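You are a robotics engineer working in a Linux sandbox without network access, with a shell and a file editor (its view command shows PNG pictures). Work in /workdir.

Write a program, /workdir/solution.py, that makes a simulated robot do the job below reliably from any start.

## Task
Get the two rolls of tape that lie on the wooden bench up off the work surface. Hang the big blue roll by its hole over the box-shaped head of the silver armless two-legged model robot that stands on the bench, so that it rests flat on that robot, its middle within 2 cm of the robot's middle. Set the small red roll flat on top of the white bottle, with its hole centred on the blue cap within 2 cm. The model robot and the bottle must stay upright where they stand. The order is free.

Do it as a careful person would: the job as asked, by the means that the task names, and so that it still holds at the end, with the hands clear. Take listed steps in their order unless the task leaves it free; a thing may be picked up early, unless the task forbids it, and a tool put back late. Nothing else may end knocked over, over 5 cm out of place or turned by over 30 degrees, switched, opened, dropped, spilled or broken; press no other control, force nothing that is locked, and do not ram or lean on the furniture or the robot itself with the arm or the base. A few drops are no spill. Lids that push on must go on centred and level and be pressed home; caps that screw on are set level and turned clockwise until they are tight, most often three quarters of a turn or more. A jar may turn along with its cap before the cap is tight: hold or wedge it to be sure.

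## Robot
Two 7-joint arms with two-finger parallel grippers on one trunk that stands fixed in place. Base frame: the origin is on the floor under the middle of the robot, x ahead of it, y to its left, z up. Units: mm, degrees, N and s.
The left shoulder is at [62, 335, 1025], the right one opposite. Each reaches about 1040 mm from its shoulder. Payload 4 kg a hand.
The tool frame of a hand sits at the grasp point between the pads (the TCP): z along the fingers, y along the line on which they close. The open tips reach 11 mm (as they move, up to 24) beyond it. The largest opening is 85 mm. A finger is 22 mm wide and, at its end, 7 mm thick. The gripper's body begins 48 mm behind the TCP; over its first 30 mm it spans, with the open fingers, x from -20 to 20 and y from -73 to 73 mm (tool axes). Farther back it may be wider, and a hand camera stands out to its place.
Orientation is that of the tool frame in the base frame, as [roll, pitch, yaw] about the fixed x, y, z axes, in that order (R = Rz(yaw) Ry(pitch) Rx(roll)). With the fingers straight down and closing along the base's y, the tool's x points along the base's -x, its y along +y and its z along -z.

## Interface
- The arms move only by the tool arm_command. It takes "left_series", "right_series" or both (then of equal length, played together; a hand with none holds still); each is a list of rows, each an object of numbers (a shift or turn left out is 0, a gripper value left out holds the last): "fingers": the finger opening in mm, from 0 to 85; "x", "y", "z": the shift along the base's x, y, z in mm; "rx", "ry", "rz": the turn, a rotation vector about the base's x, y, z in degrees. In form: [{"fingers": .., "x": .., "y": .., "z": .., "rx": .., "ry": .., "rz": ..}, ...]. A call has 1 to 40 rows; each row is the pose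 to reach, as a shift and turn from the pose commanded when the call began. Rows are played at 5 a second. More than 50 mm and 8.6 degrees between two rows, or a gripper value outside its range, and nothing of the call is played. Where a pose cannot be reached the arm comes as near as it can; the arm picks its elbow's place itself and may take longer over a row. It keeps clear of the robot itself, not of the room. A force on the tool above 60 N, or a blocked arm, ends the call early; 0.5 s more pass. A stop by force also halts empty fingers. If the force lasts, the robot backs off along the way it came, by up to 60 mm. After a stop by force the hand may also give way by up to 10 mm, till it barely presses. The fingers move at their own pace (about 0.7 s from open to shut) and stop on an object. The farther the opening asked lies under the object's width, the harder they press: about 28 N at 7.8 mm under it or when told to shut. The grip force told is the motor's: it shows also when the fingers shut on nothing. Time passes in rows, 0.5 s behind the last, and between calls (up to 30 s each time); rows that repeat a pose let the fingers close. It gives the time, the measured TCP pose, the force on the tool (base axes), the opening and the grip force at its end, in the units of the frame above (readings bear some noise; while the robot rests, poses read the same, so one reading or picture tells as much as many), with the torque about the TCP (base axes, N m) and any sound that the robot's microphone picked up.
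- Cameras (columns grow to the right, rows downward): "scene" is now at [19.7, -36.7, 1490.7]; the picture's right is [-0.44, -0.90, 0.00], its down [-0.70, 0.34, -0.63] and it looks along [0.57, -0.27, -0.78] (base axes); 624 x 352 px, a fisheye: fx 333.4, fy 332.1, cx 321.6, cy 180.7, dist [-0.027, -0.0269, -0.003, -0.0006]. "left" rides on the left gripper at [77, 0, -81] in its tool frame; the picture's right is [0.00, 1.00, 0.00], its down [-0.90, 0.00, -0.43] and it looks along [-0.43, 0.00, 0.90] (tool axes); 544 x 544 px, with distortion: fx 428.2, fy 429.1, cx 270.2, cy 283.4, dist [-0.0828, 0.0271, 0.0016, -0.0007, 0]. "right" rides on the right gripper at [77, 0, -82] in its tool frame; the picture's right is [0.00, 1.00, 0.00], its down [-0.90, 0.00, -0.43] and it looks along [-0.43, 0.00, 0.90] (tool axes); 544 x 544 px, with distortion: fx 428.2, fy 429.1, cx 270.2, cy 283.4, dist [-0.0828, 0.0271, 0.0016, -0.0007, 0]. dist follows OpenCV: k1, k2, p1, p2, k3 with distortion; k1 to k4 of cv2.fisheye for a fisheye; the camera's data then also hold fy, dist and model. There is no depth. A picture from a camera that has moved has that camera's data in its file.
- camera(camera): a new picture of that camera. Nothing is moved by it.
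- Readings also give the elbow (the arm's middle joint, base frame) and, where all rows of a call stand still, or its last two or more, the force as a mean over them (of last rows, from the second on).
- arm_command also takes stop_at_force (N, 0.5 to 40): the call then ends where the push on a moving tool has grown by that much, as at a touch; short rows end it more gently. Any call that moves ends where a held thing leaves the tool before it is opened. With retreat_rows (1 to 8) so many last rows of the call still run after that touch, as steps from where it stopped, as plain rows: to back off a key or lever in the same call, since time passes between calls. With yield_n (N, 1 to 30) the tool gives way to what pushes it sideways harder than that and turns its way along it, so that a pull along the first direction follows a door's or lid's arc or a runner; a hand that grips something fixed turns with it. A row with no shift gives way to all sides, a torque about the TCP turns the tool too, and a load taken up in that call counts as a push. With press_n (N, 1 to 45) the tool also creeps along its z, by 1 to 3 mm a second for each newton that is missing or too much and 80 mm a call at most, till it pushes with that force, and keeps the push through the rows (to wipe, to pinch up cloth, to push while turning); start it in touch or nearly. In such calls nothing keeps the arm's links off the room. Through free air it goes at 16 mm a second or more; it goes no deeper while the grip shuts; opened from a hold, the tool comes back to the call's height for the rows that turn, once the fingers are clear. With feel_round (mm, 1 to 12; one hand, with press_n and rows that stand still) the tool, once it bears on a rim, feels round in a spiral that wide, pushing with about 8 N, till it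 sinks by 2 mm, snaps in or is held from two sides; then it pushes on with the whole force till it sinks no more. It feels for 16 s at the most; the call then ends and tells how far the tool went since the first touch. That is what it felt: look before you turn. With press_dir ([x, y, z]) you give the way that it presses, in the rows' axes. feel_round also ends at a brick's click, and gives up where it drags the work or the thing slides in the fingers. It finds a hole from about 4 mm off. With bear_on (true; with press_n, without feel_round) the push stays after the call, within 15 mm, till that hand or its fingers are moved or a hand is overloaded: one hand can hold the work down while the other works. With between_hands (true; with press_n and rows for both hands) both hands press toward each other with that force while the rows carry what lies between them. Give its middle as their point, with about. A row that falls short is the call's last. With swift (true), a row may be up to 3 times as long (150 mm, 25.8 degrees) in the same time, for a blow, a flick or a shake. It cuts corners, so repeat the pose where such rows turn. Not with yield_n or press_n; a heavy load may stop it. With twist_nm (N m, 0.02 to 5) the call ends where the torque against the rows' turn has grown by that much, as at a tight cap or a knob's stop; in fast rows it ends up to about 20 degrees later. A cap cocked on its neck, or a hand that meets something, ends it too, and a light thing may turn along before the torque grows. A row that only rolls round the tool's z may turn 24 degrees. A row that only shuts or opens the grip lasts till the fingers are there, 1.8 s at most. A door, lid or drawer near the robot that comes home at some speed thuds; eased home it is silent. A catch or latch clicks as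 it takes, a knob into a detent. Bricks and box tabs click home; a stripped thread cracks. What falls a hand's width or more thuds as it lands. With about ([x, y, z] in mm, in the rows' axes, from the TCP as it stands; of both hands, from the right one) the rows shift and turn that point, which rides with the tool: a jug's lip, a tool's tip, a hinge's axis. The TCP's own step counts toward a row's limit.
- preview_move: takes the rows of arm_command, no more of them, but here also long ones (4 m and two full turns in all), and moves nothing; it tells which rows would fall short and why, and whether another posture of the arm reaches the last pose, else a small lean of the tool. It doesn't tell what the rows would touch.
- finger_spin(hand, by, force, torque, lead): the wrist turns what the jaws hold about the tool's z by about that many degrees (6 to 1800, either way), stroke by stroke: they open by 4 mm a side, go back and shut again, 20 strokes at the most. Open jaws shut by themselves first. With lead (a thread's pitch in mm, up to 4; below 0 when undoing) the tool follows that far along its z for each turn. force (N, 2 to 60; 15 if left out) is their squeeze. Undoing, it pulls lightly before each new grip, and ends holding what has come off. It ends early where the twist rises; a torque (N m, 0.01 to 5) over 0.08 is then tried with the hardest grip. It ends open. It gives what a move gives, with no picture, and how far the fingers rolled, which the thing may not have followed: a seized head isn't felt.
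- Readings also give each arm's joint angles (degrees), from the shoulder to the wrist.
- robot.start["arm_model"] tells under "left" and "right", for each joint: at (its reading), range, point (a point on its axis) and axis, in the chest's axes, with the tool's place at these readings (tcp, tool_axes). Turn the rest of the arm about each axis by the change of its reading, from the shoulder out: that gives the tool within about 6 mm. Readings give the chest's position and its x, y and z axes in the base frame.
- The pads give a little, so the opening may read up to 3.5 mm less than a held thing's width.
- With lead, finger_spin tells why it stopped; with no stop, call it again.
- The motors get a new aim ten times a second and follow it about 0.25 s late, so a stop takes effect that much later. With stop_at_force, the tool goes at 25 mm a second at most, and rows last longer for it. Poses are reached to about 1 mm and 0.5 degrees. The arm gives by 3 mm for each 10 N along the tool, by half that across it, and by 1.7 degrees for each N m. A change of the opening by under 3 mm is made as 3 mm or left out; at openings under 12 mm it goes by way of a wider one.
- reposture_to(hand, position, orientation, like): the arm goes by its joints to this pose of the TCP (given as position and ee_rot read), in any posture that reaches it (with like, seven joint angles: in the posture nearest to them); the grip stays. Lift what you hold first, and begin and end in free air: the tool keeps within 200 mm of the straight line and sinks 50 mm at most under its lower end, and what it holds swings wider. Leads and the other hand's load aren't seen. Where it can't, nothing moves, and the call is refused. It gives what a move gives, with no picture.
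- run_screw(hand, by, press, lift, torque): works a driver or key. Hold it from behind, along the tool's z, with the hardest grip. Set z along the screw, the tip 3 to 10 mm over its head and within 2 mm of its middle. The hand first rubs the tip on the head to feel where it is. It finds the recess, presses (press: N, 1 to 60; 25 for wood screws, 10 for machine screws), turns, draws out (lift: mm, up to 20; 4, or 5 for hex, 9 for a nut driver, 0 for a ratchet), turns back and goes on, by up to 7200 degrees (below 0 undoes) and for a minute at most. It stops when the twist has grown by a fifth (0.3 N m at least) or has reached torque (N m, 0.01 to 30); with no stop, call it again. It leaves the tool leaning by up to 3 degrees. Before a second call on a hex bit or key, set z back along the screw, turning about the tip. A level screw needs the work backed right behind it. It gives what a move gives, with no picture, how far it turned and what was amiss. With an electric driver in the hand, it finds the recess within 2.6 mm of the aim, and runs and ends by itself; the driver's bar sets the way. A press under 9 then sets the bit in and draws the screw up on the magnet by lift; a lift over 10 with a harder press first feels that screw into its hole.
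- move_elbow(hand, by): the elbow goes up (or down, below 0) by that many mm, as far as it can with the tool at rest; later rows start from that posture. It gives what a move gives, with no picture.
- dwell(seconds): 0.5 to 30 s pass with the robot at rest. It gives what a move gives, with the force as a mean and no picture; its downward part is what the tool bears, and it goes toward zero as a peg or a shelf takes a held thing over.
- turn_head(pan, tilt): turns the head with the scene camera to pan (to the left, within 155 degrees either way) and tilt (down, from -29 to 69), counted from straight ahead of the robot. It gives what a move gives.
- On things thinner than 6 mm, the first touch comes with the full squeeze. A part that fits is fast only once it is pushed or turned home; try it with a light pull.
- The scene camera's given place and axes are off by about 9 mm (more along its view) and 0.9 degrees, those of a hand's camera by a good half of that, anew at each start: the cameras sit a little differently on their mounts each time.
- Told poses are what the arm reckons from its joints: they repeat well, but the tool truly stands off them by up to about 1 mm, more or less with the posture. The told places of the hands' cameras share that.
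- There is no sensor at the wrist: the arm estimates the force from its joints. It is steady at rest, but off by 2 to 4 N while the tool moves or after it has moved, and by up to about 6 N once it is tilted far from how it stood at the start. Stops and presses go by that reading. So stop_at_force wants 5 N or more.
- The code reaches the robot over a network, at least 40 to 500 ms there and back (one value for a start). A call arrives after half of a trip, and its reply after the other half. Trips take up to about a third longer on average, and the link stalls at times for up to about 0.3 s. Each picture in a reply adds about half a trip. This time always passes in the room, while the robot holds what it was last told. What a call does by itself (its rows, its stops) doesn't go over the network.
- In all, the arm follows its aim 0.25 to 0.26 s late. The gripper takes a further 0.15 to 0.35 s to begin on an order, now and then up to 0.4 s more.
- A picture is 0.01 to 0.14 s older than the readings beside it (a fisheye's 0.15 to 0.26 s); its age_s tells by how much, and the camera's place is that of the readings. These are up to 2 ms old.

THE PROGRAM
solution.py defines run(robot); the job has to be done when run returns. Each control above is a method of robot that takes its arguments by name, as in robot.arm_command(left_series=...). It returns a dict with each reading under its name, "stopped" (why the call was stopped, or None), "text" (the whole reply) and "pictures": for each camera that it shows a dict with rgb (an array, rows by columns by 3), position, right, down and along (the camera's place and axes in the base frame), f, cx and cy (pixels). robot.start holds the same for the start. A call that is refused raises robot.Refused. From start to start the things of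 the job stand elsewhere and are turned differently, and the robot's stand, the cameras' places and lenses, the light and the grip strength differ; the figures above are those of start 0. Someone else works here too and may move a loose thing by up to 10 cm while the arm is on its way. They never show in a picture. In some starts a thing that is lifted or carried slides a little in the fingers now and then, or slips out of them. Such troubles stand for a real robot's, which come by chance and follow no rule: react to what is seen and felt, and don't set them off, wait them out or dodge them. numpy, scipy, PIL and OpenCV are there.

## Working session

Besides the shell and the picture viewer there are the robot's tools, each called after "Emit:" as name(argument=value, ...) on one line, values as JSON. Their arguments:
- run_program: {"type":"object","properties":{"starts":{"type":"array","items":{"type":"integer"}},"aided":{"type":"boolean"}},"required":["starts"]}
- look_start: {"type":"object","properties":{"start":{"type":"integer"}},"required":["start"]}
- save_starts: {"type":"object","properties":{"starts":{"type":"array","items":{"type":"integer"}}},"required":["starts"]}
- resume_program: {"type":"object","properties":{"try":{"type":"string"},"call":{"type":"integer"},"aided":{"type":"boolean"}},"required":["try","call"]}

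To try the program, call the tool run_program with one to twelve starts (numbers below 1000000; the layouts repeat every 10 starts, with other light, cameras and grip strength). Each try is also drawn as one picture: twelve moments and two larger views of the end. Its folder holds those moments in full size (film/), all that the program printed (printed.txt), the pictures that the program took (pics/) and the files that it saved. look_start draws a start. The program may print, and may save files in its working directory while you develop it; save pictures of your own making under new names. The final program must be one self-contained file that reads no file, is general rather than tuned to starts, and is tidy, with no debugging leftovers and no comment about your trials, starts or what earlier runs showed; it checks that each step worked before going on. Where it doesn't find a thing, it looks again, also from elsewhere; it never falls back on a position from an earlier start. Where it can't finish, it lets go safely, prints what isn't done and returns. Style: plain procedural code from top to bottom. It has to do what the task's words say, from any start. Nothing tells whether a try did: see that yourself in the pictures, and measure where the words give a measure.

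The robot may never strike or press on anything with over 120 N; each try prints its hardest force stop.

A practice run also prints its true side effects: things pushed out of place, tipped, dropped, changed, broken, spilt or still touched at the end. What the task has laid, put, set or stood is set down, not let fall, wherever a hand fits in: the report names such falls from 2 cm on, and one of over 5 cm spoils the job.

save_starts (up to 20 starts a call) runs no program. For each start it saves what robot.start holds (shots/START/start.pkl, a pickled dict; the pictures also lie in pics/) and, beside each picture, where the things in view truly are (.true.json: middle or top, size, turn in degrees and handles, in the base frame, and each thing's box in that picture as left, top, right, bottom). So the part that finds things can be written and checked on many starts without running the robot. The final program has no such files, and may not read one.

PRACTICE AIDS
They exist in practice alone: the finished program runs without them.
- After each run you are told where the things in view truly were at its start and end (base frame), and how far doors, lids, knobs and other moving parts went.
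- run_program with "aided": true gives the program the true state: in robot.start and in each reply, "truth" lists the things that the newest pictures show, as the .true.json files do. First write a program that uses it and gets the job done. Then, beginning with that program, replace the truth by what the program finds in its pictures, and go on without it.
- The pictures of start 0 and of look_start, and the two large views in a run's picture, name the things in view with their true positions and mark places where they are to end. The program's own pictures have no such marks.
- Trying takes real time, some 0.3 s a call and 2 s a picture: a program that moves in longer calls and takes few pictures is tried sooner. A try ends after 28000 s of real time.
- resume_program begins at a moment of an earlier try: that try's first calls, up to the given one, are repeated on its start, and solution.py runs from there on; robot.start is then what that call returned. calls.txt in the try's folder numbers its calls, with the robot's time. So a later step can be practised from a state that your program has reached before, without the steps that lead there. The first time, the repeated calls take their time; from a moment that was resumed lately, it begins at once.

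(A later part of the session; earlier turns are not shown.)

```bash
cd /workdir && cat src/c_search.py src/d_plan.py
```

```text
# ---------------------------------------------------------------- searching
# Pictures are laid onto a level plane. There a thing of that height has its true shape and place.

CELL = 2.0
PLANE = np.mgrid[400:1060:CELL, -500:380:CELL, 0:1].transpose(1, 2, 3, 0)[:, :, 0]


def plan_view(picture, channel, z):
    pixels = project(picture, PLANE + z * UP)
    return sample(picture['maps'][channel], pixels), sample(picture['free'], pixels) > 0.99


def disc_scores(pictures, colour, inner, outer, z):
    """How well a coloured ring or disc stands out from what is around and within it."""
    total = weight = np.zeros(PLANE.shape[:2], np.float32)
    for picture in pictures:
        values, shown = plan_view(picture, colour, z)
        total = total + shown * (values - np.median(picture['maps'][colour]))
        weight = weight + shown
    radii = CELL * np.hypot(*np.mgrid[-40:41, -40:41])

    def band(start, end):
        kernel = np.float32((start <= radii) & (radii < end))
        return cv2.filter2D(total, -1, kernel) / (cv2.filter2D(weight, -1, kernel) + 0.1 * kernel.sum())

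    beside = band(outer + 4, outer + 14)
    return band(inner, outer) - (np.maximum(beside, band(0, inner - 4)) if inner else beside)


def plate_scores(pictures, z, yaws):
    """How well all four edges of the model's plate show, for each yaw."""
    directions, weight = 0, 0.5
    for picture in pictures:
        values, shown = plan_view(picture, 'any', z)
        shown = cv2.erode(np.float32(shown), None)
        along_x, along_y = np.gradient(values, axis=(0, 1))
        squared = (along_x + 1j * along_y) ** 2
        directions = directions + shown * squared.mean(axis=2) / (np.abs(squared).mean(axis=2) + 0.03 ** 2)
        weight = weight + shown
    scores = []
    for yaw in yaws:
        corners = PLATE @ turn(yaw * UP)[:2, :2].T
        across = np.float32((directions * np.exp(-2j * np.radians(yaw))).real / weight)
        sides = []
        for k, sign in enumerate((1, -1, 1, -1)):
            cells = np.int32(np.round(segment(corners[k], corners[(k + 1) % 4], 6) / CELL))
            sides.append(sign * sum(np.roll(across, -cell, axis=(0, 1)) for cell in cells) / len(cells))
        scores.append(np.mean(sides, axis=0) + np.min(sides, axis=0) / 2)
    return scores


def candidates(thing, pictures, heights, count=3):
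    """The poses at which the thing most likely stands, with its origin at one of the heights."""
    yaws = np.arange(0, 180, 3) if thing is MODEL else [0]
    scores = []
    for z in heights:
        if thing is MODEL:
            scores.append(plate_scores(pictures, z, yaws))
        elif thing is BOTTLE:
            scores.append([disc_scores(pictures, 'blue', 0, CAP_RADIUS, z)])
        else:
            top = z + thing['height'] / 2
            scores.append([disc_scores(pictures, thing['colour'], thing['core'], thing['outer'], top)])
    scores, poses = np.array(scores), []
    for _ in range(count):
        level, yaw, i, j = np.unravel_index(np.argmax(scores), scores.shape)
        scores[level][:, np.linalg.norm(PLANE - PLANE[i, j], axis=2) < 15] = -np.inf
        for flip in (0, 180) if thing is MODEL else (0,):
            poses.append((PLANE[i, j] + heights[level] * UP, turn((yaws[yaw] + flip) * UP)))
    return poses


def best_fit(thing, pictures, guesses, enough=0):
    """The pose that fits best from any of the guesses, or None if the thing is not there."""
    spread = np.array(thing['spread'])
    if len(pictures) > 1:
        spread[:3] = 12
    fits = [fit_thing(thing, pictures, guess, spread) for guess in guesses]
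    sightings = [(share * matched, pose) for pose, share, matched in fits
                 if share > max(enough, thing['share']) and matched >= thing['least']]
    return max(sightings, key=lambda sighting: sighting[0])[1] if sightings else None


def locate(world, thing, pictures):
    """Renew a thing's pose: try where it was last, then search. Tells whether it was seen."""
    heights, guesses = [world['bench'] + thing['level']], []
    last = world['poses'].get(thing['name'])
    if thing is BOTTLE or thing is MODEL:
        guesses = [raised(last, heights[0] - last[0][2])] if last else []
    else:
        stand = MODEL if thing is BLUE else BOTTLE
        heights.append(world['bench'] + stand['level'] + stand['seat'] + stand['rise'] / 3)
        guesses = [last] if last else []
        pictures = [without_pegs(picture, world['poses']) for picture in pictures]
    pose = (best_fit(thing, pictures, guesses, enough=0.62)
            or best_fit(thing, pictures, guesses + candidates(thing, pictures, heights)))
    if pose is None:
        return False
    if thing is BOTTLE:
        # The small cap tells its direction well but not its distance, so its height settles that.
        eye = pictures[0]['pose'][0]
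        pose = eye + (pose[0] - eye) * (heights[0] - eye[2]) / (pose[0][2] - eye[2]), LEVEL
    world['poses'][thing['name']] = pose
    offsets = world['clutter'] - pose[0]
    own = (np.hypot(offsets[:, 0], offsets[:, 1]) < thing['outer'] + 14) & (offsets[:, 2] < 55)
    world['clutter'] = world['clutter'][~own]
    return True


# ---------------------------------------------------------------- depth

def stereo_points(left, right):
    """The points that two pictures, taken side by side, show."""
    baseline = right['pose'][0] - left['pose'][0]
    x = baseline / np.linalg.norm(baseline)
    y = np.cross(left['pose'][1][:, 2], x)
    y /= np.linalg.norm(y)
    focal, half, most = 300, 210, 112
    rows, columns = np.mgrid[-half:half, -half:half] / focal
    rays = columns[..., None] * x + rows[..., None] * y + np.cross(x, y)
    images, free = [], []
    for picture in (left, right):
        pixels = project(picture, picture['pose'][0] + rays)
        image = sample(cv2.GaussianBlur(picture['rgb'], (0, 0), 0.7), pixels)
        image = np.uint8(255 * (image / 255) ** 0.6)
        images.append(cv2.copyMakeBorder(image, 0, 0, most, 0, cv2.BORDER_CONSTANT))
        free.append(cv2.erode(sample(picture['free'], pixels), np.ones((7, 7), np.uint8)) > 0.99)
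    matcher = cv2.StereoSGBM_create(4, most, 5, P1=600, P2=2400, disp12MaxDiff=1, uniquenessRatio=12,
                                    speckleWindowSize=60, speckleRange=1, mode=cv2.STEREO_SGBM_MODE_HH)
    disparity = np.maximum(matcher.compute(*images)[:, most:] / 16, 1)
    grey = cv2.GaussianBlur(images[0][:, most:].mean(axis=2), (0, 0), 1)
    partner = np.clip(np.arange(2 * half) - np.int32(disparity), 0, None)
    good = (disparity > 10) & (np.abs(np.gradient(grey, axis=1)) > 2.5)
    good &= free[0] & np.take_along_axis(free[1], partner, axis=1)
    return left['pose'][0] + rays[good] * (focal * np.linalg.norm(baseline) / disparity[good])[:, None]


def agreed_points(triple):
    """The points on which both pairs out of three pictures in a row agree."""
    first, second = stereo_points(*triple[:2]), stereo_points(*triple[1:])
    first = first[cKDTree(second).query(first, k=3)[0][:, -1] < 6]
    return first[cKDTree(first).query(first, k=8)[0][:, -1] < 8]


# ---------------------------------------------------------------- planning
# Options are compared by cost: 0 is comfortable, and from 1 on something touches or is out of reach.

def tightness(gap, comfortable):
    return np.maximum(1 - gap / comfortable, 0) ** 2


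def thing_points(thing):
    """Points on a thing's surface, in its own axes."""
    if thing is MODEL:
        rim = np.vstack([segment(np.r_[PLATE[k - 1], 0], np.r_[PLATE[k], 0], 8) for k in range(4)])
        body = [rim - depth * UP for depth in np.arange(0, thing['level'], 15)]
        return np.vstack(body + [circle(radius, thing['rise'], 16) for radius in (10, 26)])
    if thing is BOTTLE:
        body = [circle(thing['outer'], -depth, 20) for depth in np.arange(40, thing['level'], 12)]
        return np.vstack(body + [circle(CAP_RADIUS, z, 12) for z in (0, -CAP_HEIGHT)])
    return np.vstack([circle(thing[radius], thing['height'] / 2, 48) for radius in ('outer', 'hole')])


def obstacles(world, but=None):
    known = [apply(world['poses'][thing['name']], thing_points(thing)) for thing in THINGS
             if thing['name'] in world['poses'] and thing is not but and thing is not world['held']]
    return cKDTree(np.vstack([world['clutter']] + known))


def hand_spheres(opening, roll=None, hold=None):
    """Spheres (x, y, z in the tool's axes, radius) that cover the hand and a roll in it."""
    half, tip = opening / 2, tip_reach(opening)
    side = np.array([(0, half + 5, tip - 10, 12), (0, half + 8, -8, 13), (0, half + 20, -30, 17),
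                     (0, 52, -62, 22), (0, 20, -65, 25), (60, 25, -150, 28)])
    middle = [(0, 0, -115, 42), (0, 0, -160, 48), (0, 0, -210, 48), (0, 0, -260, 48), (0, 0, -310, 55),
              (80, 0, -92, 24), (-47, 0, -98, 27)]
    spheres = [side, side * [1, -1, 1, 1], middle]
    if roll is not None:
        ring = apply(hold, circle((roll['outer'] + roll['hole']) / 2, 0, 16))
        spheres.append(np.column_stack([ring, np.full(len(ring), roll['height'] / 2)]))
    return np.vstack(spheres)


def spheres_now(world):
    return hand_spheres(world['reading']['right_opening'], world['held'], world['hold'])


def pose_costs(tree, spheres, poses):
    """The cost of each tool pose: near obstacles, the arm stretched or folded, the upper arm upright."""
    centres = np.array([apply(pose, spheres[:, :3]) for pose in poses])
    gaps = (tree.query(centres, distance_upper_bound=100)[0] - spheres[:, 3]).min(axis=1)
    wrists = np.array([apply(pose, -WRIST_TO_TCP * UP) for pose in poses]) - SHOULDER
    spans = np.linalg.norm(wrists, axis=1)
    slack = np.minimum(UPPER_ARM + FOREARM - 4 - spans, spans - FOLDED_SPAN)
    forward = np.linalg.norm(wrists - UPPER_ARM * UP, axis=1) - FOREARM
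    return tightness(gaps, 35) + tightness(slack, 40) + 0.3 * tightness(forward, 70)


def cheapest(options):
    """The option, given as (cost, ...), with the lowest cost."""
    return min(options, key=lambda option: option[0])


def path(start, corners, goal, step):
    """Tool poses from start to goal by way of some corner points, with a soft start and stop."""
    points = np.array([start[0], *corners, goal[0]])
    covered = np.r_[0, np.cumsum(np.linalg.norm(np.diff(points, axis=0), axis=1) + 1e-6)]
    spin = turn_between(start[1], goal[1])
    count = int(np.clip(1.5 * max(covered[-1] / step, np.linalg.norm(spin) / 6) + 1, 2, 40))
    shares = np.arange(1, count + 1) / count
    shares = shares ** 2 * (3 - 2 * shares)
    positions = np.column_stack([np.interp(shares * covered[-1], covered, axis) for axis in points.T])
    return list(zip(positions, turn(shares[:, None] * spin) @ start[1]))


def plan_route(world, start, goal):
    """The corner points of the best way (straight, over the top, or by a free column), or None."""
    low = min(start[0], goal[0], key=lambda point: point[2])
    top = max(start[0][2], goal[0][2])
    routes = [[]] + [[np.r_[end[0][:2], top + more] for end in (start, goal)] for more in (0, 50, 120, 250)]
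    for column in np.vstack([low + circle(radius, 0, 8) for radius in (40, 90, 150)]):
        routes.append([np.r_[column[:2], end[0][2]] for end in (start, goal)])
    tree, spheres, options = obstacles(world), spheres_now(world), [(np.inf, None)]
    for corners in routes:
        poses = [start] + path(start, corners, goal, 20)
        costs = pose_costs(tree, spheres, poses)
        steps = np.linalg.norm(np.diff([pose[0] for pose in poses], axis=0), axis=1)
        if costs.max() <= max(1, costs[0], costs[-1]) and steps.sum() < 1250:
            options.append((steps @ (1 + 30 * costs[1:]), corners))
    return cheapest(options)[1]


def plan_view_pose(world, point, reach, swing):
    """A tool pose from which the camera sees a point over the fingers, from about that azimuth."""
    if world['held'] is None:
        tilts, best_tilt = range(20, 61, 5), 40
    else:
        best_tilt = 180 - lean(world['hold'][1])
        tilts = best_tilt + np.arange(-10, 16, 5)
    tree, spheres, options = obstacles(world), spheres_now(world), []
    for offset, tilt in itertools.product(range(-30, 61, 10), tilts):
        rotation = tool_axes(bearing(point) + offset, tilt)
        pose = point - rotation @ (CAMERA + reach * turn([0, -10, 0]) @ UP), rotation
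        liking = abs(offset - swing) / 300 + abs(tilt - best_tilt) / 200
        options.append((pose_costs(tree, spheres, [pose])[0] + liking, pose))
    cost, pose = cheapest(options)
    return pose if cost < 1 else None


def grips(roll):
    """The ways to hold a roll: the small one across, the big one by its wall, left or right.

    Each is the tool's pose in the roll's axes, the width between the pads and the opening before.
    """
    ways = itertools.product((40, 45, 50, 55), (-1, 1)) if roll is BLUE else itertools.product((45, 35, 25), (0,))
    for tilt, side in ways:
        sin, cos = np.sin(np.radians(tilt)), np.cos(np.radians(tilt))
        depth = 0.8 * roll['height']
        length = 2 * FINGER_HALF_WIDTH * cos + depth * sin / cos
        inside = np.sqrt(roll['hole'] ** 2 - length ** 2 / 4) if side else -roll['outer']
        width = roll['outer'] - inside
        tip = tip_reach(width)
        front = tip * sin + FINGER_HALF_WIDTH * cos
        drop = tip * cos + FINGER_HALF_WIDTH * sin - 1.2
        position = np.array([length / 2 - front, side * (roll['outer'] - width / 2),
                             roll['height'] / 2 - depth + drop])
        yield (position, tool_axes(0, tilt)), width, min(width + 22, FULL_OPENING)


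def room_round_head(roll, hold, width, yaws):
    """For each yaw of the roll on the model: the most room for hole and fingers, and the shift for it."""
    edges = [segment(a, b, 4) for piece in finger_pieces(width + 6) for a, b in itertools.combinations(piece, 2)]
    fingers = apply(invert(hold), np.vstack(edges))
    fingers = fingers[fingers[:, 2] + MODEL['seat'] < MODEL['rise'] + 2]
    low, high = HEAD_PROFILE[:, 0].min(), HEAD_PROFILE[:, 0].max() + 1
    centre, half = np.array([(low + high) / 2, 0]), np.array([(high - low) / 2, HEAD_HALF_WIDTH])
    shifts = np.vstack([circle(radius, 0, 24) for radius in range(1, 12, 2)])
    by_hole = roll['hole'] - np.linalg.norm(np.abs(shifts[:, :2] - centre) + half, axis=1)
    for yaw in yaws:
        points = (fingers @ turn(yaw * UP).T)[:, :2] + shifts[:, None, :2]
        by_fingers = (np.abs(points - centre) - half).max(axis=2).min(axis=1, initial=np.inf)
        room = np.minimum(by_hole, by_fingers)
        yield room.max(), shifts[np.argmax(room)]


def plan_seat(world, roll, stand, hold, width):
    """The cost of setting a roll, so held, on its stand, and the roll's best pose in the stand's axes.

    Where the arm cannot reach otherwise, the roll comes down on its rear rim with a slight slope.
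    """
    pose = world['poses'][stand['name']]
    offsets = np.arange(-45, 51, 5)
    yaws = bearing(pose[0]) + offsets - turn_between(LEVEL, pose[1])[2]
    rooms = room_round_head(roll, hold, width, yaws) if stand is MODEL else [(np.inf, 0)] * len(yaws)
    tree, spheres = obstacles(world, but=stand), hand_spheres(width + 16, roll, hold)
    options = [(np.inf, None)]
    for (offset, yaw, (room, shift)), slope in itertools.product(zip(offsets, yaws, rooms), (0, 4, 8, 12)):
        height = stand['seat'] + roll['core'] * np.sin(np.radians(slope))
        seat = shift + height * UP, turn(yaw * UP) @ turn([0, -slope, 0])
        tool = compose(compose(pose, seat), invert(hold))
        cost = pose_costs(tree, spheres, [tool, raised(tool, stand['rise'] + 12)]).max()
        if cost < 1 and room > 0:
            options.append((cost + tightness(room, 6) + slope / 20 + abs(offset) / 500, seat))
    return cheapest(options)


def plan_grip(world, roll, stand):
    """The best grip on a roll: its azimuth, the tool's pose in the roll's axes, width and opening."""
    position, rotation = world['poses'][roll['name']]
    tree, options = obstacles(world, but=roll), []
    for rank, (grip, width, opening) in enumerate(grips(roll)):
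        seat_cost, seat = plan_seat(world, roll, stand, invert(grip), width)
        for offset in range(-60, 101, 5):
            azimuth = bearing(position) + offset
            tool = compose((position, rotation @ turn(azimuth * UP)), grip)
            cost = pose_costs(tree, hand_spheres(opening), [raised(tool, z) for z in (0, 20, 40)]).max()
            if cost < 1 and seat is not None:
                cost += seat_cost + abs(offset) / 500 + rank / 100
                cost += sum(abs(azimuth - blocked) < 15 for blocked in world['blocked']) / 2
                options.append((cost, azimuth, grip, width, opening))
    if not options:
        raise Trouble('there is no room or reach for the hand')
    return cheapest(options)[1:]
```

```bash
cd /workdir && cat src/e_act.py; cat src/z_dev.py src/y_force.py
```

```text
# ---------------------------------------------------------------- moving and looking

READY = np.array([590.0, -130.0, 1220.0]), tool_axes(20, 38)
READY_JOINTS = [21.0, 10.0, 0.0, 78.0, 0.0, 54.0, 0.0]

# Places from which to survey the bench, as (position, azimuth, tilt): a first set and a spare one.
SURVEYS = ([((440, -110, 1220), 55, 72), ((450, -130, 1220), 18, 62), ((460, -150, 1220), -12, 62)],
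           [((540, -40, 1240), 45, 50), ((560, -130, 1240), 15, 45), ((560, -230, 1240), -15, 50)])


def hand_pose(world, hand='right'):
    reading = world['reading']
    rotation = Rotation.from_euler('xyz', reading[hand + '_ee_rot'], degrees=True).as_matrix()
    return np.array(reading[hand + '_position']), rotation


def check_grip(world):
    """Notice when the roll is no longer between the fingers."""
    roll, reading = world['held'], world['reading']
    gone = 'left the tool' in (reading['stopped'] or '')
    if roll is not None and (gone or reading['right_opening'] < world['width'] - 8):
        position = apply(hand_pose(world), world['hold'][0])
        world['poses'][roll['name']] = np.r_[position[:2], world['bench'] + roll['level']], LEVEL
        world['held'] = None
        raise Trouble('it slipped out of the fingers')


def move(robot, world, goal, corners=(), step=30, hand='right', **options):
    """Move the tool to a pose. Gives how far from it the tool has ended."""
    start = hand_pose(world, hand)
    rows = [np.r_[position - start[0], turn_between(start[1], rotation)].tolist()
            for position, rotation in path(start, corners, goal, step)]
    series = [dict(zip(('x', 'y', 'z', 'rx', 'ry', 'rz'), row)) for row in rows]
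    world['reading'] = robot.arm_command(**{hand + '_series': series}, **options)
    check_grip(world)
    position, rotation = hand_pose(world, hand)
    return max(distance(position, goal[0]), np.linalg.norm(turn_between(rotation, goal[1])))


def feel_down(robot, world, goal):
    """Move slowly and stop at a touch. Gives how far from the goal the tool has ended."""
    return move(robot, world, goal, step=4, stop_at_force=6)


def lift(robot, world, height):
    move(robot, world, raised(hand_pose(world), height), step=10)


def travel(robot, world, goal):
    """Go to a pose by a free way. Tells whether the tool got there."""
    for _ in range(2):
        corners = plan_route(world, hand_pose(world), goal)
        if corners is not None and move(robot, world, goal, corners) < 3:
            return True
        if corners is None or world['reading']['stopped']:
            break
    return False


def reposture(robot, world, goal, joints):
    """Go to a pose in free air by the joints, into the posture nearest to the given one."""
    orientation = Rotation.from_matrix(goal[1]).as_euler('xyz', degrees=True)
    world['reading'] = robot.reposture_to(hand='right', position=goal[0].tolist(),
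                                          orientation=orientation.tolist(), like=joints)


def set_fingers(robot, world, opening):
    world['reading'] = robot.arm_command(right_series=[{'fingers': float(min(opening, FULL_OPENING))}] * 2)
    return world['reading']['right_opening']


def snapshot(robot, world):
    picture = robot.camera(camera='right')['pictures']['right']
    return dict(picture, hand=hand_pose(world), opening=world['reading']['right_opening'])


def measure_hold(world, picture):
    """The held roll's pose in the tool's axes, or None. It may have slid and turned between the pads."""
    picture, pads = without_pegs(picture, world['poses']), (tip_reach(world['width']) - 8) * UP
    for slides, enough in (([(0, 0)], 0.68), (itertools.product((0, 8), (-20, -10, 0, 10, 20)), 0.52)):
        guesses = []
        for shift, pitch in slides:
            slide = pads + shift * UP - turn([0, pitch, 0]) @ pads, turn([0, pitch, 0])
            guesses.append(compose(picture['hand'], compose(slide, world['hold'])))
        pose = best_fit(world['held'], [picture], guesses, enough)
        if pose is not None:
            return compose(invert(picture['hand']), pose)
    return None


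def is_firm(world, hold):
    """Whether the pads still reach well down the held roll, and it does not droop to one side."""
    if hold is None:
        return False
    corner = apply(invert(hold), [-FINGER_HALF_WIDTH, 0, tip_reach(world['width'])])
    return world['held']['height'] / 2 - corner[2] > 6 and abs(hold[1][1, 2]) < np.sin(np.radians(12))


def look(robot, world):
    """Take a picture. A held roll is checked in it and is then masked."""
    picture, roll = prepared(snapshot(robot, world), world['mount']), world['held']
    if roll is None:
        return picture
    hold = measure_hold(world, picture)
    world['hold'] = hold or world['hold']
    if not is_firm(world, hold):
        raise Trouble('it has slid too far in the fingers')
    return without(picture, roll_mask(picture, roll, compose(picture['hand'], hold)))


def find(robot, world, thing):
    """Look for a thing where it was last, then from other sides, then all over the bench."""
    views = []
    if thing['name'] in world['poses']:
        last = world['poses'][thing['name']][0]
        views = [(last, 270, 0), (last, 380, 40), (last, 380, -25)]
    for x, y in itertools.product((640, 820), (-80, 140, -300)):
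        views.append((np.array([x, y, world['bench'] + thing['level']]), 420 - thing['level'] / 3, 0))
    for point, reach, swing in views:
        pose = plan_view_pose(world, point, reach, swing)
        if pose is not None:
            travel(robot, world, pose)
            if locate(world, thing, [look(robot, world)]):
                return
    world['poses'].pop(thing['name'], None)
    raise Trouble(f'the {thing["name"]} is not to be found')


def make_ready(robot, world):
    """Put the left hand out of the way, and turn the right hand's camera to the bench."""
    move(robot, world, (np.array([200.0, 300.0, 1250.0]), hand_pose(world, 'left')[1]), hand='left')
    set_fingers(robot, world, FULL_OPENING)
    move(robot, world, (np.array([400.0, -150.0, 1220.0]), tool_axes(80, 10)))


def survey(robot, world, places):
    """Take a row of three pictures at each place, and learn the scene. Tells whether that worked."""
    shots = []
    for middle, azimuth, tilt in places:
        rotation = tool_axes(azimuth, tilt)
        for aside in (-50, 0, 60):
            move(robot, world, (middle + aside * rotation[:, 1], rotation))
            shots.append(snapshot(robot, world))
    reposture(robot, world, READY, READY_JOINTS)
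    world['mount'] = calibrate(shots)
    if world['mount'] is None:
        return False
    triples = [[prepared(shot, world['mount']) for shot in shots[k:k + 3][::-1]] for k in (3, 0, 6)]
    for roll, triple in itertools.product((BLUE, RED), triples):
        pose = best_fit(roll, triple, candidates(roll, triple, np.arange(560, 920, 25)))
        if pose is not None:
            world['bench'] = pose[0][2] - roll['level']
            break
    else:
        return False
    points = np.vstack([agreed_points(triple) for triple in triples])
    world['clutter'] = points[points[:, 2] > world['bench'] + 15]
    for thing in THINGS:
        any(locate(world, thing, triple) for triple in triples)
    return True


# ---------------------------------------------------------------- the job

def has_stayed(world, thing, picture, within):
    """Whether a picture from close above shows the thing near its known pose, which is then renewed."""
    last = world['poses'][thing['name']]
    spread = (5, 5, 0.01, 0.01, 0.01, 2) if thing is MODEL or thing is BOTTLE else thing['spread']
    pose, share, matched = fit_thing(thing, [picture], last, spread)
    if share < 0.9 * thing['share'] or matched < 25:
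        return False
    world['poses'][thing['name']] = pose
    return distance(pose[0], last[0]) < within


def pick_up(robot, world, roll, stand):
    azimuth, grip, width, opening = plan_grip(world, roll, stand)

    def grip_pose():
        position, rotation = world['poses'][roll['name']]
        rotation = rotation if lean(rotation) > 4 else LEVEL
        return compose((position, rotation @ turn(azimuth * UP)), grip)

    set_fingers(robot, world, opening)
    if not travel(robot, world, raised(grip_pose(), 38)):
        world['blocked'].append(azimuth)
        raise Trouble('the hand does not get to it')
    if not has_stayed(world, roll, look(robot, world), 10):
        raise Trouble('it is not where it was')
    position, rotation = world['poses'][roll['name']]
    if lean(rotation) < 4 and abs(position[2] - roll['level'] - world['bench']) < 10:
        world['bench'] = position[2] - roll['level']
    goal = grip_pose()
    move(robot, world, raised(goal, 32))
    try:
        if feel_down(robot, world, goal) > 4:
            world['blocked'].append(azimuth)
            raise Trouble('the fingers met something on the way down')
        if not has_stayed(world, roll, look(robot, world), 4):
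            raise Trouble('it is not between the fingers')
        if abs(set_fingers(robot, world, width - 14) - width + 1) > 5:
            set_fingers(robot, world, opening)
            raise Trouble('the fingers did not close on it')
        world.update(held=roll, hold=invert(grip), width=width, taken_at=goal)
    finally:
        lift(robot, world, 38)
    look(robot, world)


def let_go(robot, world):
    """Open the fingers just enough to free the roll."""
    roll, world['held'] = world['held'], None
    world['poses'][roll['name']] = apply(hand_pose(world), world['hold'][0]), LEVEL
    set_fingers(robot, world, world['width'] + (7 if roll is BLUE else 16))


def put_back(robot, world):
    """Lay the held roll down where it was taken from or, with no way there, right below the hand."""
    travel(robot, world, raised(world['taken_at'], 55))
    now = hand_pose(world)
    feel_down(robot, world, raised(now, world['taken_at'][0][2] - now[0][2]))
    let_go(robot, world)
    lift(robot, world, 38)


def lower_onto(robot, world, stand, seat):
    """Lower the held roll in steps that are checked by sight and touch. Tells whether it was let go."""
    def tool_pose(height):
        return raised(compose(compose(world['poses'][stand['name']], seat), invert(world['hold'])), height)

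    above = stand['rise'] + 12
    if not travel(robot, world, tool_pose(above)):
        return False
    try:
        for height, within in ((stand['rise'] + 4, 10), (stand['rise'] - 10, 3)):
            if not has_stayed(world, stand, look(robot, world), within):
                return False
            if feel_down(robot, world, tool_pose(height)) > 3.5:
                return False
        # The roll now rings the head or the cap, so even a loose one is best taken on down.
        for height in (8, 0.5):
            hold = measure_hold(world, prepared(snapshot(robot, world), world['mount']))
            if is_firm(world, hold):
                world['hold'] = hold
            if feel_down(robot, world, tool_pose(height)) > 8:
                return False
        let_go(robot, world)
        return True
    finally:
        lift(robot, world, tool_pose(above)[0][2] - hand_pose(world)[0][2])


def set_on(robot, world, roll, stand):
    for _ in range(3):
        find(robot, world, stand)
        seat = plan_seat(world, roll, stand, world['hold'], world['width'])[1]
        if seat is None:
            raise Trouble('it needs another grip')
        if lower_onto(robot, world, stand, seat):
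            return
    raise Trouble(f'it does not go down on the {stand["name"]}')


def is_seated(world, roll, stand):
    """Whether the roll, as last seen, lies flat and centred on its stand."""
    if stand['name'] not in world['poses']:
        return False
    position, rotation = world['poses'][roll['name']]
    offset = position - world['poses'][stand['name']][0]
    return np.hypot(*offset[:2]) < 17 and abs(offset[2] - stand['seat']) < 10 and lean(rotation) < 7


def do_job(robot, world, roll, stand):
    """Bring a roll onto its stand, starting over after each trouble. Tells whether it is there."""
    for _ in range(10):
        try:
            find(robot, world, roll)
            if is_seated(world, roll, stand):
                return True
            if stand['name'] not in world['poses']:
                find(robot, world, stand)
            try:
                pick_up(robot, world, roll, stand)
                set_on(robot, world, roll, stand)
            finally:
                if world['held'] is not None:
                    put_back(robot, world)
        except (Trouble, robot.Refused) as trouble:
            print(f'{roll["name"]}: {trouble}')
    return False


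def run(robot):
    world = {'reading': robot.start, 'poses': {}, 'held': None, 'hold': None, 'blocked': []}
    done = {}
    try:
        make_ready(robot, world)
        if not any(survey(robot, world, places) for places in SURVEYS):
            raise Trouble('no roll is in sight')
        # The second round checks that both rolls still sit, and makes up for what the first one missed.
        for roll, stand in JOBS + JOBS:
            done[roll['name']] = do_job(robot, world, roll, stand)
        travel(robot, world, READY)
    except (Trouble, robot.Refused) as trouble:
        print(f'Stopped: {trouble}')
    for roll, stand in JOBS:
        state = 'Done: the {} is' if done.get(roll['name']) else 'Not done: the {} is not'
        print(state.format(roll['name']), 'on the', stand['name'])


# ======== dev harness
import pickle, sys, traceback
np.set_printoptions(suppress=True, linewidth=200, precision=1)
TN={'blue roll':'masking tape','red roll':'insulating tape','bottle':'alcohol bottle','model robot':'linkage robot'}
LOG=[]; OVER=[]; TRUTH={}; NOTES=open('notes.txt','w'); J=[]
def note(*a): print(*a, file=NOTES); NOTES.flush()
def snapshot(robot, world):
    r = robot.camera(camera='right')
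    tag = '/'.join([f.name for f in traceback.extract_stack()[:-1] if f.name in ('survey','find','pick_up','set_on','put_back')])
    TRUTH.clear(); TRUTH.update({t['name']: t for t in r.get('truth') or []})
    LOG.append((tag, r['pictures']['right'], r.get('truth'), {k: v for k, v in world['reading'].items() if k.startswith('right')}))
    note('pic', len(LOG)-1, tag)
    return dict(r['pictures']['right'], hand=hand_pose(world), opening=world['reading']['right_opening'])
_fit=fit_thing; FITS=[]
def fit_thing(*a):
    f=_fit(*a); FITS.append((round(float(f[1]),2), f[2])); return f
_best=best_fit
def best_fit(thing, pictures, guesses, *a, **k):
    FITS.clear(); pose=_best(thing, pictures, guesses, *a, **k)
    t=TRUTH.get(TN[thing['name']])
    if pose is not None and len(pictures)==1: OVER.append((len(LOG)-1, thing['name'], pose, np.packbits(pictures[0]['free']>.5), pictures[0]['pose']))
    if guesses: note('    fit', thing['name'], FITS, *(() if pose is None else (pose[0], turn_between(LEVEL, pose[1]))), *(('err', pose[0]-t['centre']) if t and pose is not None else ()))
    return pose
_hs=has_stayed
def has_stayed(world, thing, picture, within):
    FITS.clear(); ok=_hs(world, thing, picture, within); pose=world['poses'][thing['name']]; t=TRUTH.get(TN[thing['name']])
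    OVER.append((len(LOG)-1, thing['name'], pose, np.packbits(picture['free']>.5), picture['pose']))
    note('    stay', thing['name'], ok, FITS, pose[0], turn_between(LEVEL, pose[1]), *(('err', pose[0]-t['centre']) if t else ()))
    return ok
_mh=measure_hold
def measure_hold(world, picture):
    h=_mh(world, picture)
    if h is not None: note('    hold', h[0], 'tilt %.1f'%np.degrees(np.arctan2(h[1][0,2],-h[1][2,2])), 'droop %.1f'%np.degrees(np.arcsin(h[1][1,2])), 'depth %.1f'%(world['held']['height']/2-apply(invert(h), [-FINGER_HALF_WIDTH, 0, tip_reach(world['width'])])[2]))
    else: note('    hold None')
    return h
_move=move
def move(robot, world, goal, corners=(), step=30, hand='right', **o):
    try: return _move(robot, world, goal, corners, step, hand, **o)
    finally:
        r=world['reading']; J.append(r['right_joint angles'])
        note('move t=%.0f'%r['time'], goal[0], 'via', [c.round().tolist() for c in corners], 'miss', hand_pose(world,hand)[0]-goal[0], 'j', np.int32(r['right_joint angles']), 'F', r['right_ft_force'], 'o', r['right_opening'], (r['stopped'] or '')[:40])
_pg=plan_grip
def plan_grip(*a):
    r=_pg(*a); note('  grip az %.0f'%r[0], r[1][0], 'tilt %.0f'%(180-lean(r[1][1])), r[2], r[3]); return r
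_ps=plan_seat
def plan_seat(*a):
    r=_ps(*a); (r[1] is None or traceback.extract_stack()[-2].name!='set_on') or note('  seat cost %.2f'%r[0], r[1][0], turn_between(LEVEL, r[1][1]), 'slope %.0f'%lean(r[1][1])); return r
_print=print
def print(*a, **k):
    _print(*a, **k)
    if 'file' not in k: _print('>>>', *a, file=NOTES)
_run=run
def run(robot):
    try: _run(robot)
    finally:
        pickle.dump(LOG, open('log.pkl','wb')); pickle.dump(OVER, open('over.pkl','wb')); _print('pics', len(LOG), 'jmax', np.int32(np.abs(J).max(0)) if J else None); NOTES.flush()

# ======== forced scenarios (dev only)
import os
_is=is_seated; _lo=lower_onto; SEEN={}
MODE=None
def is_seated(world, roll, stand):
    ok=_is(world, roll, stand)
    if ok and MODE=='repick' and not SEEN.get(roll['name']): SEEN[roll['name']]=1; return False
    return ok
def lower_onto(robot, world, stand, seat):
    if MODE in ('view','hover') and not SEEN.get(stand['name']):
        SEEN[stand['name']]=1
        if MODE=='hover':
            g=raised(compose(compose(world['poses'][stand['name']], seat), invert(world['hold'])), stand['rise']+12)
            travel(robot, world, (g[0]-(14 if stand is MODEL else 5)*np.array([.9,.4,0]), g[1]))
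        set_fingers(robot, world, world['width']+10); robot.dwell(seconds=1); set_fingers(robot, world, world['width']-14); check_grip(world)
    return _lo(robot, world, stand, seat)
_r0=run
def run(robot):
    global MODE
    MODE=MODES[int(round(robot.start['truth'][0]['centre'][0]))] if False else FORCED
    _r0(robot)
```

```bash
cd /workdir && cat solution.py; ls runs | tail -30; cat runs/014_start52/calls.txt | cut -c1-170 | sed -n 25,75p; cat runs/014_start52/printed.txt
```

```text
def run(robot):
    pass
009_start1
010_start20
010_start22
010_start23
010_start24
010_start25
010_start26
010_start27
010_start28
010_start29
011_start26
011_start28
011_start29
011_start31
011_start38
011_start39
012_start40
012_start41
012_start42
012_start43
012_start44
012_start45
012_start46
012_start47
012_start48
012_start49
013_start50
013_start54
014_start51
014_start52
25 55.1 s arm_command
26 57.4 s arm_command
27 57.4 s camera
28 58.6 s arm_command
29 61.8 s arm_command
30 61.8 s camera
31 63.6 s arm_command
32 65.3 s arm_command
33 65.4 s camera
34 70.5 s arm_command
35 70.5 s camera
36 72.4 s arm_command
37 73.9 s dwell
38 75.3 s arm_command
39 79.6 s arm_command
40 79.7 s camera
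41 83.7 s arm_command
42 87.8 s arm_command
43 87.8 s camera
44 89.0 s arm_command
45 92.1 s arm_command
46 92.2 s camera
47 94.0 s arm_command
48 95.9 s arm_command
49 96.0 s camera
50 103.0 s arm_command
51 103.1 s camera
52 110.4 s arm_command
53 113.8 s arm_command
54 115.2 s arm_command
55 117.0 s arm_command
56 119.4 s arm_command
57 119.4 s camera
58 124.8 s arm_command
59 127.1 s arm_command
60 127.2 s camera
61 129.6 s arm_command
62 129.7 s camera
63 133.6 s arm_command
64 135.2 s arm_command
65 135.2 s camera
66 136.7 s arm_command
67 139.6 s arm_command
68 139.7 s camera
69 141.5 s arm_command
70 143.2 s arm_command
71 143.3 s camera
72 148.3 s arm_command
73 148.4 s camera
74 152.4 s arm_command
75 152.5 s camera
blue roll: it slipped out of the fingers
blue roll: it needs another grip
blue roll: it is not where it was
red roll: it slipped out of the fingers
red roll: the red roll is not to be found
red roll: the red roll is not to be found
red roll: the red roll is not to be found
red roll: the red roll is not to be found
red roll: the red roll is not to be found
red roll: the red roll is not to be found
red roll: the red roll is not to be found
red roll: the red roll is not to be found
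red roll: the red roll is not to be found
red roll: there is no room or reach for the hand
red roll: the red roll is not to be found
red roll: the red roll is not to be found
red roll: the red roll is not to be found
red roll: the red roll is not to be found
red roll: the red roll is not to be found
red roll: the red roll is not to be found
red roll: the red roll is not to be found
red roll: the red roll is not to be found
red roll: the red roll is not to be found
Done: the blue roll is on the model robot
Not done: the red roll is not on the bottle
pics 157 jmax [108  86  93 130 150 101 154]
```

```bash
cd /workdir && cut -c1-200 runs/014_start52/notes.txt | sed -n 25,110p
```

```text
    fit model robot [(0.53, 456), (0.68, 549), (0.27, 236), (0.26, 219), (0.27, 230), (0.29, 234)] [ 867.4  -50.  1072.9] [  0.2  -0.3 -11.4] err [  5.4   1.  175.9]
move t=51 [ 571.8 -206.3  853.4] via [] miss [-0.1 -0.1  0.8] j [ 13  31   0 128   1 -19   0] F [2.0, -0.1, 3.0] o 85.1 
pic 9 find
    fit blue roll [(0.56, 122)]
    fit blue roll [(0.56, 122), (0.64, 138), (0.56, 121), (0.0, 0)] [ 702.6 -170.7  731.8] [-0.4 -0.6 -0. ] err [ 2.6 -0.7 -0.2]
  grip az 14 [ -6.  -44.5  14.7] tilt 50 23.084224531137757 45.08422453113776
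move t=57 [ 707.9 -215.3  784.5] via [] miss [-0.5 -0.3 -0.7] j [  4  52  -3 111   7 -32   0] F [0.3, 0.6, 4.4] o 45.1 
pic 10 pick_up
    stay blue roll True [(0.67, 90)] [ 701.4 -170.7  731.9] [-0.8  1.  -0. ] err [ 1.4 -0.7 -0.1]
move t=59 [ 706.6 -215.3  778.6] via [] miss [0.5 0.4 0.7] j [  5  52  -3 111   6 -34   1] F [2.4, 0.0, 3.6] o 45.1 
move t=62 [ 706.6 -215.3  746.6] via [] miss [-0.3 -0.8 -0.8] j [  5  57  -2 110   6 -38   1] F [3.2, 1.5, 6.6] o 45.1 
pic 11 pick_up
    stay blue roll True [(0.61, 74)] [ 701.1 -170.5  731.2] [-0.6 -0.1 -0. ] err [ 1.1 -0.5 -0.8]
move t=65 [ 706.7 -215.8  784.6] via [] miss [-0.5 -0.1  0.2] j [  4  51  -3 111   7 -32   1] F [2.3, -0.4, 0.9] o 20.8 
pic 12 pick_up
    fit blue roll [(0.87, 91)] [ 701.9 -172.   768.4] [ 1.2  0.1 14.3] err [ 1.9 -0.  -2.6]
    hold [ -8.3 -43.5  15.8] tilt 49.8 droop 1.0 depth 18.7
move t=70 [ 716.7 -103.3 1168.7] via [] miss [ 0.6  0.9 -0.4] j [14 20 -6 78  3 30 -1] F [1.8, 0.5, 2.8] o 20.3 
pic 13 set_on/find
    fit blue roll [(0.71, 76)] [ 709.7  -58.6 1151.6] [ 1.6 -2.1 19.7] err [ 1.7  0.4 -2.4]
    hold [ -7.7 -43.9  16.5] tilt 47.5 droop 1.4 depth 18.5
    fit model robot [(0.69, 199)] [ 865.8  -49.2 1070.1] [  0.1  -0.3 -11.4] err [  3.8   1.8 173.1]
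  seat cost 0.53 [  2.8 -10.6  12.5] [ 0.   0.  20.9] slope 0
>>> blue roll: it slipped out of the fingers
move t=80 [ 579.7 -114.2  853.4] via [] miss [-0.4 -0.2 -0.2] j [ 22  33   1 122   4 -15  -4] F [1.2, -0.2, 5.0] o 9.9 
pic 14 find
    fit blue roll [(0.0, 0)]
    fit blue roll [(0.0, 0), (0.74, 81), (0.7, 76), (0.1, 14)] [ 795.1 -209.1  732.9] [-0.7 -0.3 -0. ] err [ 3.1 -1.1  0.9]
  grip az 10 [ -6.5 -44.8  15.6] tilt 45 22.415233987133995 44.415233987133995
move t=88 [ 796.2 -254.4  786.5] via [[579.0, -114.0, 853.0], [796.0, -254.0, 853.0]] miss [ 0.5 -0.1  0. ] j [  1  55  -4  90  11 -10  -5] F [1.9, 1.3, 4.0] o 44.8 
pic 15 pick_up
    stay blue roll True [(0.59, 86)] [ 793.  -209.   732.1] [-1.5  0.9 -0. ] err [ 1.  -1.   0.1]
move t=89 [ 794.1 -254.3  779.8] via [] miss [-1.2  0.3  0.1] j [  2  55  -3  91  11 -12  -5] F [1.0, 1.5, 7.3] o 44.8 
move t=92 [ 794.1 -254.3  747.8] via [] miss [ 1.1 -0.2  0.1] j [  2  59  -2  90  10 -14  -4] F [1.8, 2.3, 4.7] o 44.8 
pic 16 pick_up
    stay blue roll True [(0.71, 87)] [ 793.  -208.6  730.7] [-0.1  0.  -0. ] err [ 1.  -0.6 -1.3]
move t=96 [ 795.1 -254.4  785.8] via [] miss [-0.5  0.6 -0.2] j [  2  55  -3  91  11 -11  -4] F [2.7, 2.1, 2.3] o 20.8 
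pic 17 pick_up
    fit blue roll [(0.73, 90)] [ 803.7 -206.8  758.8] [ -4.9 -18.9  10. ] err [ 0.7  0.2 -1.2]
    hold [ -7.2 -44.7  31. ] tilt 26.7 droop -6.4 depth 12.5
move t=103 [ 737.9  -94.7 1197.8] via [[766.0, -226.0, 786.0], [766.0, -226.0, 1198.0]] miss [ 0.4 -1.1 -0.3] j [ 11  32 -18  47  13  63  -5] F [1.9, -0.7, 3.8] o 20.8 
pic 18 set_on/find
    fit blue roll [(0.75, 89)] [ 736.2  -48.5 1168. ] [ -4.6 -11.7  20.2] err [ 1.2  0.5 -2. ]
    hold [ -7.  -45.4  31.6] tilt 26.8 droop -6.1 depth 11.9
    fit model robot [(0.74, 215)] [ 865.4  -49.2 1069.8] [  0.1  -0.2 -11.2] err [  3.4   1.8 172.8]
move t=110 [ 794.1 -254.3  802.8] via [[731.0, -191.0, 1198.0], [731.0, -191.0, 803.0]] miss [-0.   0.4  0.2] j [  2  53  -2  91  18  -9 -13] F [1.2, 3.3, 1.9] o 20.8 
move t=114 [ 794.1 -253.9  747.8] via [] miss [ 0.4  0.1 20.3] j [  3  57   0  90  17 -13 -12] F [2.9, 1.0, 0.0] o 20.0 stopped in row 14 (right hand): the forc
move t=117 [ 794.4 -253.9  807.3] via [] miss [-0.5  0.  -0.2] j [  2  52  -2  91  18  -8 -12] F [1.3, 0.8, 2.6] o 29.1 
>>> blue roll: it needs another grip
move t=119 [ 664.7 -230.2  862.5] via [] miss [ 0.1 -0.2 -0.6] j [ 11  36   3 112  12  -9 -13] F [1.8, 1.1, 3.3] o 29.1 
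pic 19 find
    fit blue roll [(0.59, 127)]
    fit blue roll [(0.59, 127), (0.64, 139), (0.54, 116), (0.0, 0)] [ 805.7 -210.6  733.5] [-0.2 -0.4  0. ] err [ 2.7 -0.6  1.5]
  grip az 4 [ -6.5 -44.8  15.6] tilt 45 22.415233987133995 44.415233987133995
move t=127 [ 802.7 -255.7  787.1] via [] miss [0.5 0.4 0.4] j [  8  55   4  89  10  -9 -14] F [2.0, -0.1, 4.1] o 44.0 
pic 20 pick_up
    stay blue roll False [(0.0, 0)] [ 805.7 -210.6  733.5] [-0.2 -0.4  0. ] err [ 89.7 -44.6   1.5]
>>> blue roll: it is not where it was
move t=130 [ 666.4 -233.9  855. ] via [] miss [-1.5 -0.3 -0.1] j [ 11  36   3 112  11 -10 -12] F [1.8, 0.1, 2.5] o 44.0 
pic 21 find
    fit blue roll [(0.0, 0)]
    fit blue roll [(0.0, 0), (0.58, 107), (0.0, 0), (0.0, 0)] [ 718.  -166.3  732. ] [ 1.   0.2 -0. ] err [ 2.  -0.3  0. ]
  grip az 4 [ -6.  -44.5  14.7] tilt 50 23.084224531137757 45.08422453113776
move t=135 [ 715.5 -211.1  784.8] via [] miss [ 0.6 -0.7  0.4] j [ 22  52  14 109   0 -30 -14] F [2.1, 0.9, 5.2] o 44.0 
pic 22 pick_up
    stay blue roll True [(0.73, 97)] [ 716.9 -165.9  732. ] [-0.7  1.1  0. ] err [ 0.9  0.1 -0. ]
move t=137 [ 714.4 -210.7  778.7] via [] miss [-0.3  0.8 -0.4] j [ 23  53  14 109  -1 -31 -14] F [2.3, -0.7, 4.4] o 44.0 
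move t=140 [ 714.4 -210.7  746.7] via [] miss [-0.3  0.1 -0.2] j [ 22  58  13 109  -1 -35 -15] F [4.1, 1.7, 4.2] o 44.0 
pic 23 pick_up
    stay blue roll True [(0.71, 88)] [ 717.  -166.4  730.8] [-0.2 -0.   0. ] err [ 1.  -0.4 -1.2]
move t=143 [ 714.1 -210.7  784.6] via [] miss [0.  0.3 0.2] j [ 22  52  13 110   0 -30 -14] F [1.8, 1.2, 1.3] o 21.6 
pic 24 pick_up
    fit blue roll [(0.74, 79)] [ 717.6 -165.6  768.2] [ 1.2 -0.2  4.6] err [ 1.6 -0.6 -2.8]
    hold [ -8.1 -44.4  16.1] tilt 49.7 droop 1.2 depth 18.4
move t=148 [ 714.9 -102.7 1165.7] via [] miss [ 0.1 -0.1  0.4] j [14 20 -6 79  4 30 -2] F [2.8, 1.5, 0.9] o 20.8 
pic 25 set_on/find
    fit blue roll [(0.68, 73)]
    fit blue roll [(0.72, 78), (0.71, 77), (0.68, 73), (0.81, 87), (0.85, 92), (0.69, 74), (0.8, 86), (0.81, 87), (0.84, 91), (0.81, 88)] [ 708.8  -57.6 1148.5] [ 1.7 -4.6 19.7] err [ 1.8  0.4 -2.5]
    hold [ -7.7 -44.7  18.4] tilt 45.2 droop 0.7 depth 17.8
    fit model robot [(0.71, 205)] [ 865.4  -49.  1069.9] [  0.1  -0.3 -11.3] err [  3.4   2.  172.9]
  seat cost 0.48 [ 2.3 -8.7 15.4] [ 0.2 -4.   5.9] slope 4
move t=152 [ 852.5 -101.4 1153.5] via [[715.0, -103.0, 1166.0], [853.0, -101.0, 1166.0]] miss [ 0.5 -0.1 -0.4] j [ 28  46  14  36  14  54 -32] F [1.8, 1.3, 2.7] o 20.8 
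pic 26 set_on
    fit blue roll [(0.82, 88)] [ 866.6  -58.1 1134.2] [-0.  -4.  -5.5] err [ 1.6 -0.1 -2.8]
    hold [ -7.9 -44.8  18.9] tilt 45.1 droop 0.9 depth 17.1
    stay model robot True [(0.89, 58)] [ 864.4  -50.3 1069.9] [  0.1  -0.3 -11.8] err [  2.4   0.7 172.9]
```

Emit:
resume_program(try="014_start52", call=40)

```text
start 52: the program ran to its end; ended at 80 s after 0 calls; force stops 0; side effects: masking tape tipped; masking tape was dropped, not set down; picture: runs/015_start52/film.png
truly, at the start (base frame, mm): masking tape middle [700.0, -170.0, 732.0], turned -90.0 degrees; linkage robot middle [862.0, -51.0, 897.0], turned 152.0 degrees; insulating tape middle [714.0, -1.0, 729.0], turned 104.0 degrees; alcohol bottle middle [720.0, 120.0, 794.0], turned -90.0 degrees; stilt robot head middle [476.0, 294.0, 1104.0], turned to -0.0 degrees (shut -60.0, open 60.0); stilt robot left arm middle [374.0, 318.0, 1051.0], turned to -0.0 degrees (shut 0.0, open 100.0); stilt robot middle [476.0, 290.0, 934.0], turned -90.0 degrees; stilt robot right arm middle [580.0, 275.0, 1051.0], turned to -0.0 degrees (shut 0.0, open 100.0)
truly, at the end (base frame, mm): masking tape middle [792.0, -208.0, 732.0], turned 138.0 degrees; linkage robot middle [862.0, -51.0, 897.0], turned 152.0 degrees; insulating tape middle [714.0, -1.0, 729.0], turned 104.0 degrees; alcohol bottle middle [720.0, 120.0, 794.0], turned -90.0 degrees; stilt robot left arm middle [374.0, 318.0, 1051.0], turned to -0.0 degrees (shut 0.0, open 100.0); lid middle [720.0, 120.0, 863.0], turned -90.0 degrees; stilt robot head middle [476.0, 294.0, 1104.0], turned to -0.0 degrees (shut -60.0, open 60.0); a string tuning peg middle [394.0, 112.0, 717.0], turned to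 0.0 degrees (shut -180.0, open 180.0); d string tuning peg middle [378.0, 95.0, 709.0], turned to -0.0 degrees (shut -180.0, open 180.0); low e string tuning peg middle [423.0, 144.0, 730.0], turned to 0.0 degrees (shut -180.0, open 180.0); linkage robot head middle [864.0, -49.0, 1091.0], turned to 0.0 degrees (shut -60.0, open 60.0); black robot middle [827.0, -369.0, 930.0], turned -90.0 degrees; stilt robot middle [476.0, 290.0, 934.0], turned -90.0 degrees; black robot left arm middle [741.0, -383.0, 1095.0], turned to -0.0 degrees (shut 0.0, open 100.0); b string tuning peg middle [311.0, 175.0, 713.0], turned to -0.0 degrees (shut -180.0, open 180.0); high e string tuning peg middle [333.0, 198.0, 724.0], turned to 0.0 degrees (shut -180.0, open 180.0)
truly, parts that move: stilt robot head turns from -60 (shut) to 60 (open) degrees: -0 at the start, -0 to -0 on the way, -0 at the end; stilt robot left arm turns from 0 (shut) to 100 (open) degrees: -0 at the start, -0 to -0 on the way, -0 at the end; stilt robot right arm turns from 0 (shut) to 100 (open) degrees: -0 at the start, -0 to -0 on the way, -0 at the end; linkage robot head turns from -60 (shut) to 60 (open) degrees: 0 at the start, 0 to 0 on the way, 0 at the end; d string tuning peg turns from -180 (shut) to 180 (open) degrees: -0 at the start, -0 to -0 on the way, -0 at the end; a string tuning peg turns from -180 (shut) to 180 (open) degrees: 0 at the start, 0 to 0 on the way, 0 at the end; low e string tuning peg turns from -180 (shut) to 180 (open) degrees: 0 at the start, 0 to 0 on the way, 0 at the end; bicycle rear wheel turns from 0 (shut) to 360 (open) degrees: -0 at the start, -0 to -0 on the way, -0 at the end
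```

Emit:
resume_program(try="014_start52", call=57)

```text
start 52: the program ran to its end; ended at 121 s after 0 calls; force stops 0; side effects: masking tape tipped; picture: runs/016_start52/film.png
truly, at the start (base frame, mm): masking tape middle [700.0, -170.0, 732.0], turned -90.0 degrees; linkage robot middle [862.0, -51.0, 897.0], turned 152.0 degrees; insulating tape middle [714.0, -1.0, 729.0], turned 104.0 degrees; alcohol bottle middle [720.0, 120.0, 794.0], turned -90.0 degrees; stilt robot head middle [476.0, 294.0, 1104.0], turned to -0.0 degrees (shut -60.0, open 60.0); stilt robot left arm middle [374.0, 318.0, 1051.0], turned to -0.0 degrees (shut 0.0, open 100.0); stilt robot middle [476.0, 290.0, 934.0], turned -90.0 degrees; stilt robot right arm middle [580.0, 275.0, 1051.0], turned to -0.0 degrees (shut 0.0, open 100.0)
truly, at the end (base frame, mm): masking tape middle [713.0, -165.0, 732.0], turned 128.0 degrees; linkage robot middle [862.0, -51.0, 897.0], turned 152.0 degrees; insulating tape middle [714.0, -1.0, 729.0], turned 104.0 degrees; alcohol bottle middle [720.0, 120.0, 794.0], turned -90.0 degrees; black robot middle [827.0, -369.0, 930.0], turned -90.0 degrees; stilt robot left arm middle [374.0, 318.0, 1051.0], turned to -0.0 degrees (shut 0.0, open 100.0); black robot left arm middle [741.0, -383.0, 1095.0], turned to -0.0 degrees (shut 0.0, open 100.0); stilt robot head middle [476.0, 294.0, 1104.0], turned to -0.0 degrees (shut -60.0, open 60.0); lid middle [720.0, 120.0, 863.0], turned -90.0 degrees; linkage robot head middle [864.0, -49.0, 1091.0], turned to 0.0 degrees (shut -60.0, open 60.0); black robot head middle [845.0, -367.0, 1147.0], turned to -0.0 degrees (shut -60.0, open 60.0); tied wiring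 loom middle [1031.0, -105.0, 733.0], turned -90.0 degrees; stilt robot middle [476.0, 290.0, 934.0], turned -90.0 degrees; black robot right arm middle [948.0, -346.0, 1095.0], turned to -0.0 degrees (shut 0.0, open 100.0); stilt robot right arm middle [580.0, 275.0, 1051.0], turned to -0.0 degrees (shut 0.0, open 100.0)
truly, parts that move: stilt robot head turns from -60 (shut) to 60 (open) degrees: -0 at the start, -0 to -0 on the way, -0 at the end; stilt robot left arm turns from 0 (shut) to 100 (open) degrees: -0 at the start, -0 to -0 on the way, -0 at the end; stilt robot right arm turns from 0 (shut) to 100 (open) degrees: -0 at the start, -0 to -0 on the way, -0 at the end; a string tuning peg turns from -180 (shut) to 180 (open) degrees: 0 at the start, 0 to 0 on the way, 0 at the end; d string tuning peg turns from -180 (shut) to 180 (open) degrees: -0 at the start, -0 to -0 on the way, -0 at the end; low e string tuning peg turns from -180 (shut) to 180 (open) degrees: 0 at the start, 0 to 0 on the way, 0 at the end; linkage robot head turns from -60 (shut) to 60 (open) degrees: 0 at the start, 0 to 0 on the way, 0 at the end; black robot left arm turns from 0 (shut) to 100 (open) degrees: -0 at the start, -0 to -0 on the way, -0 at the end
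```

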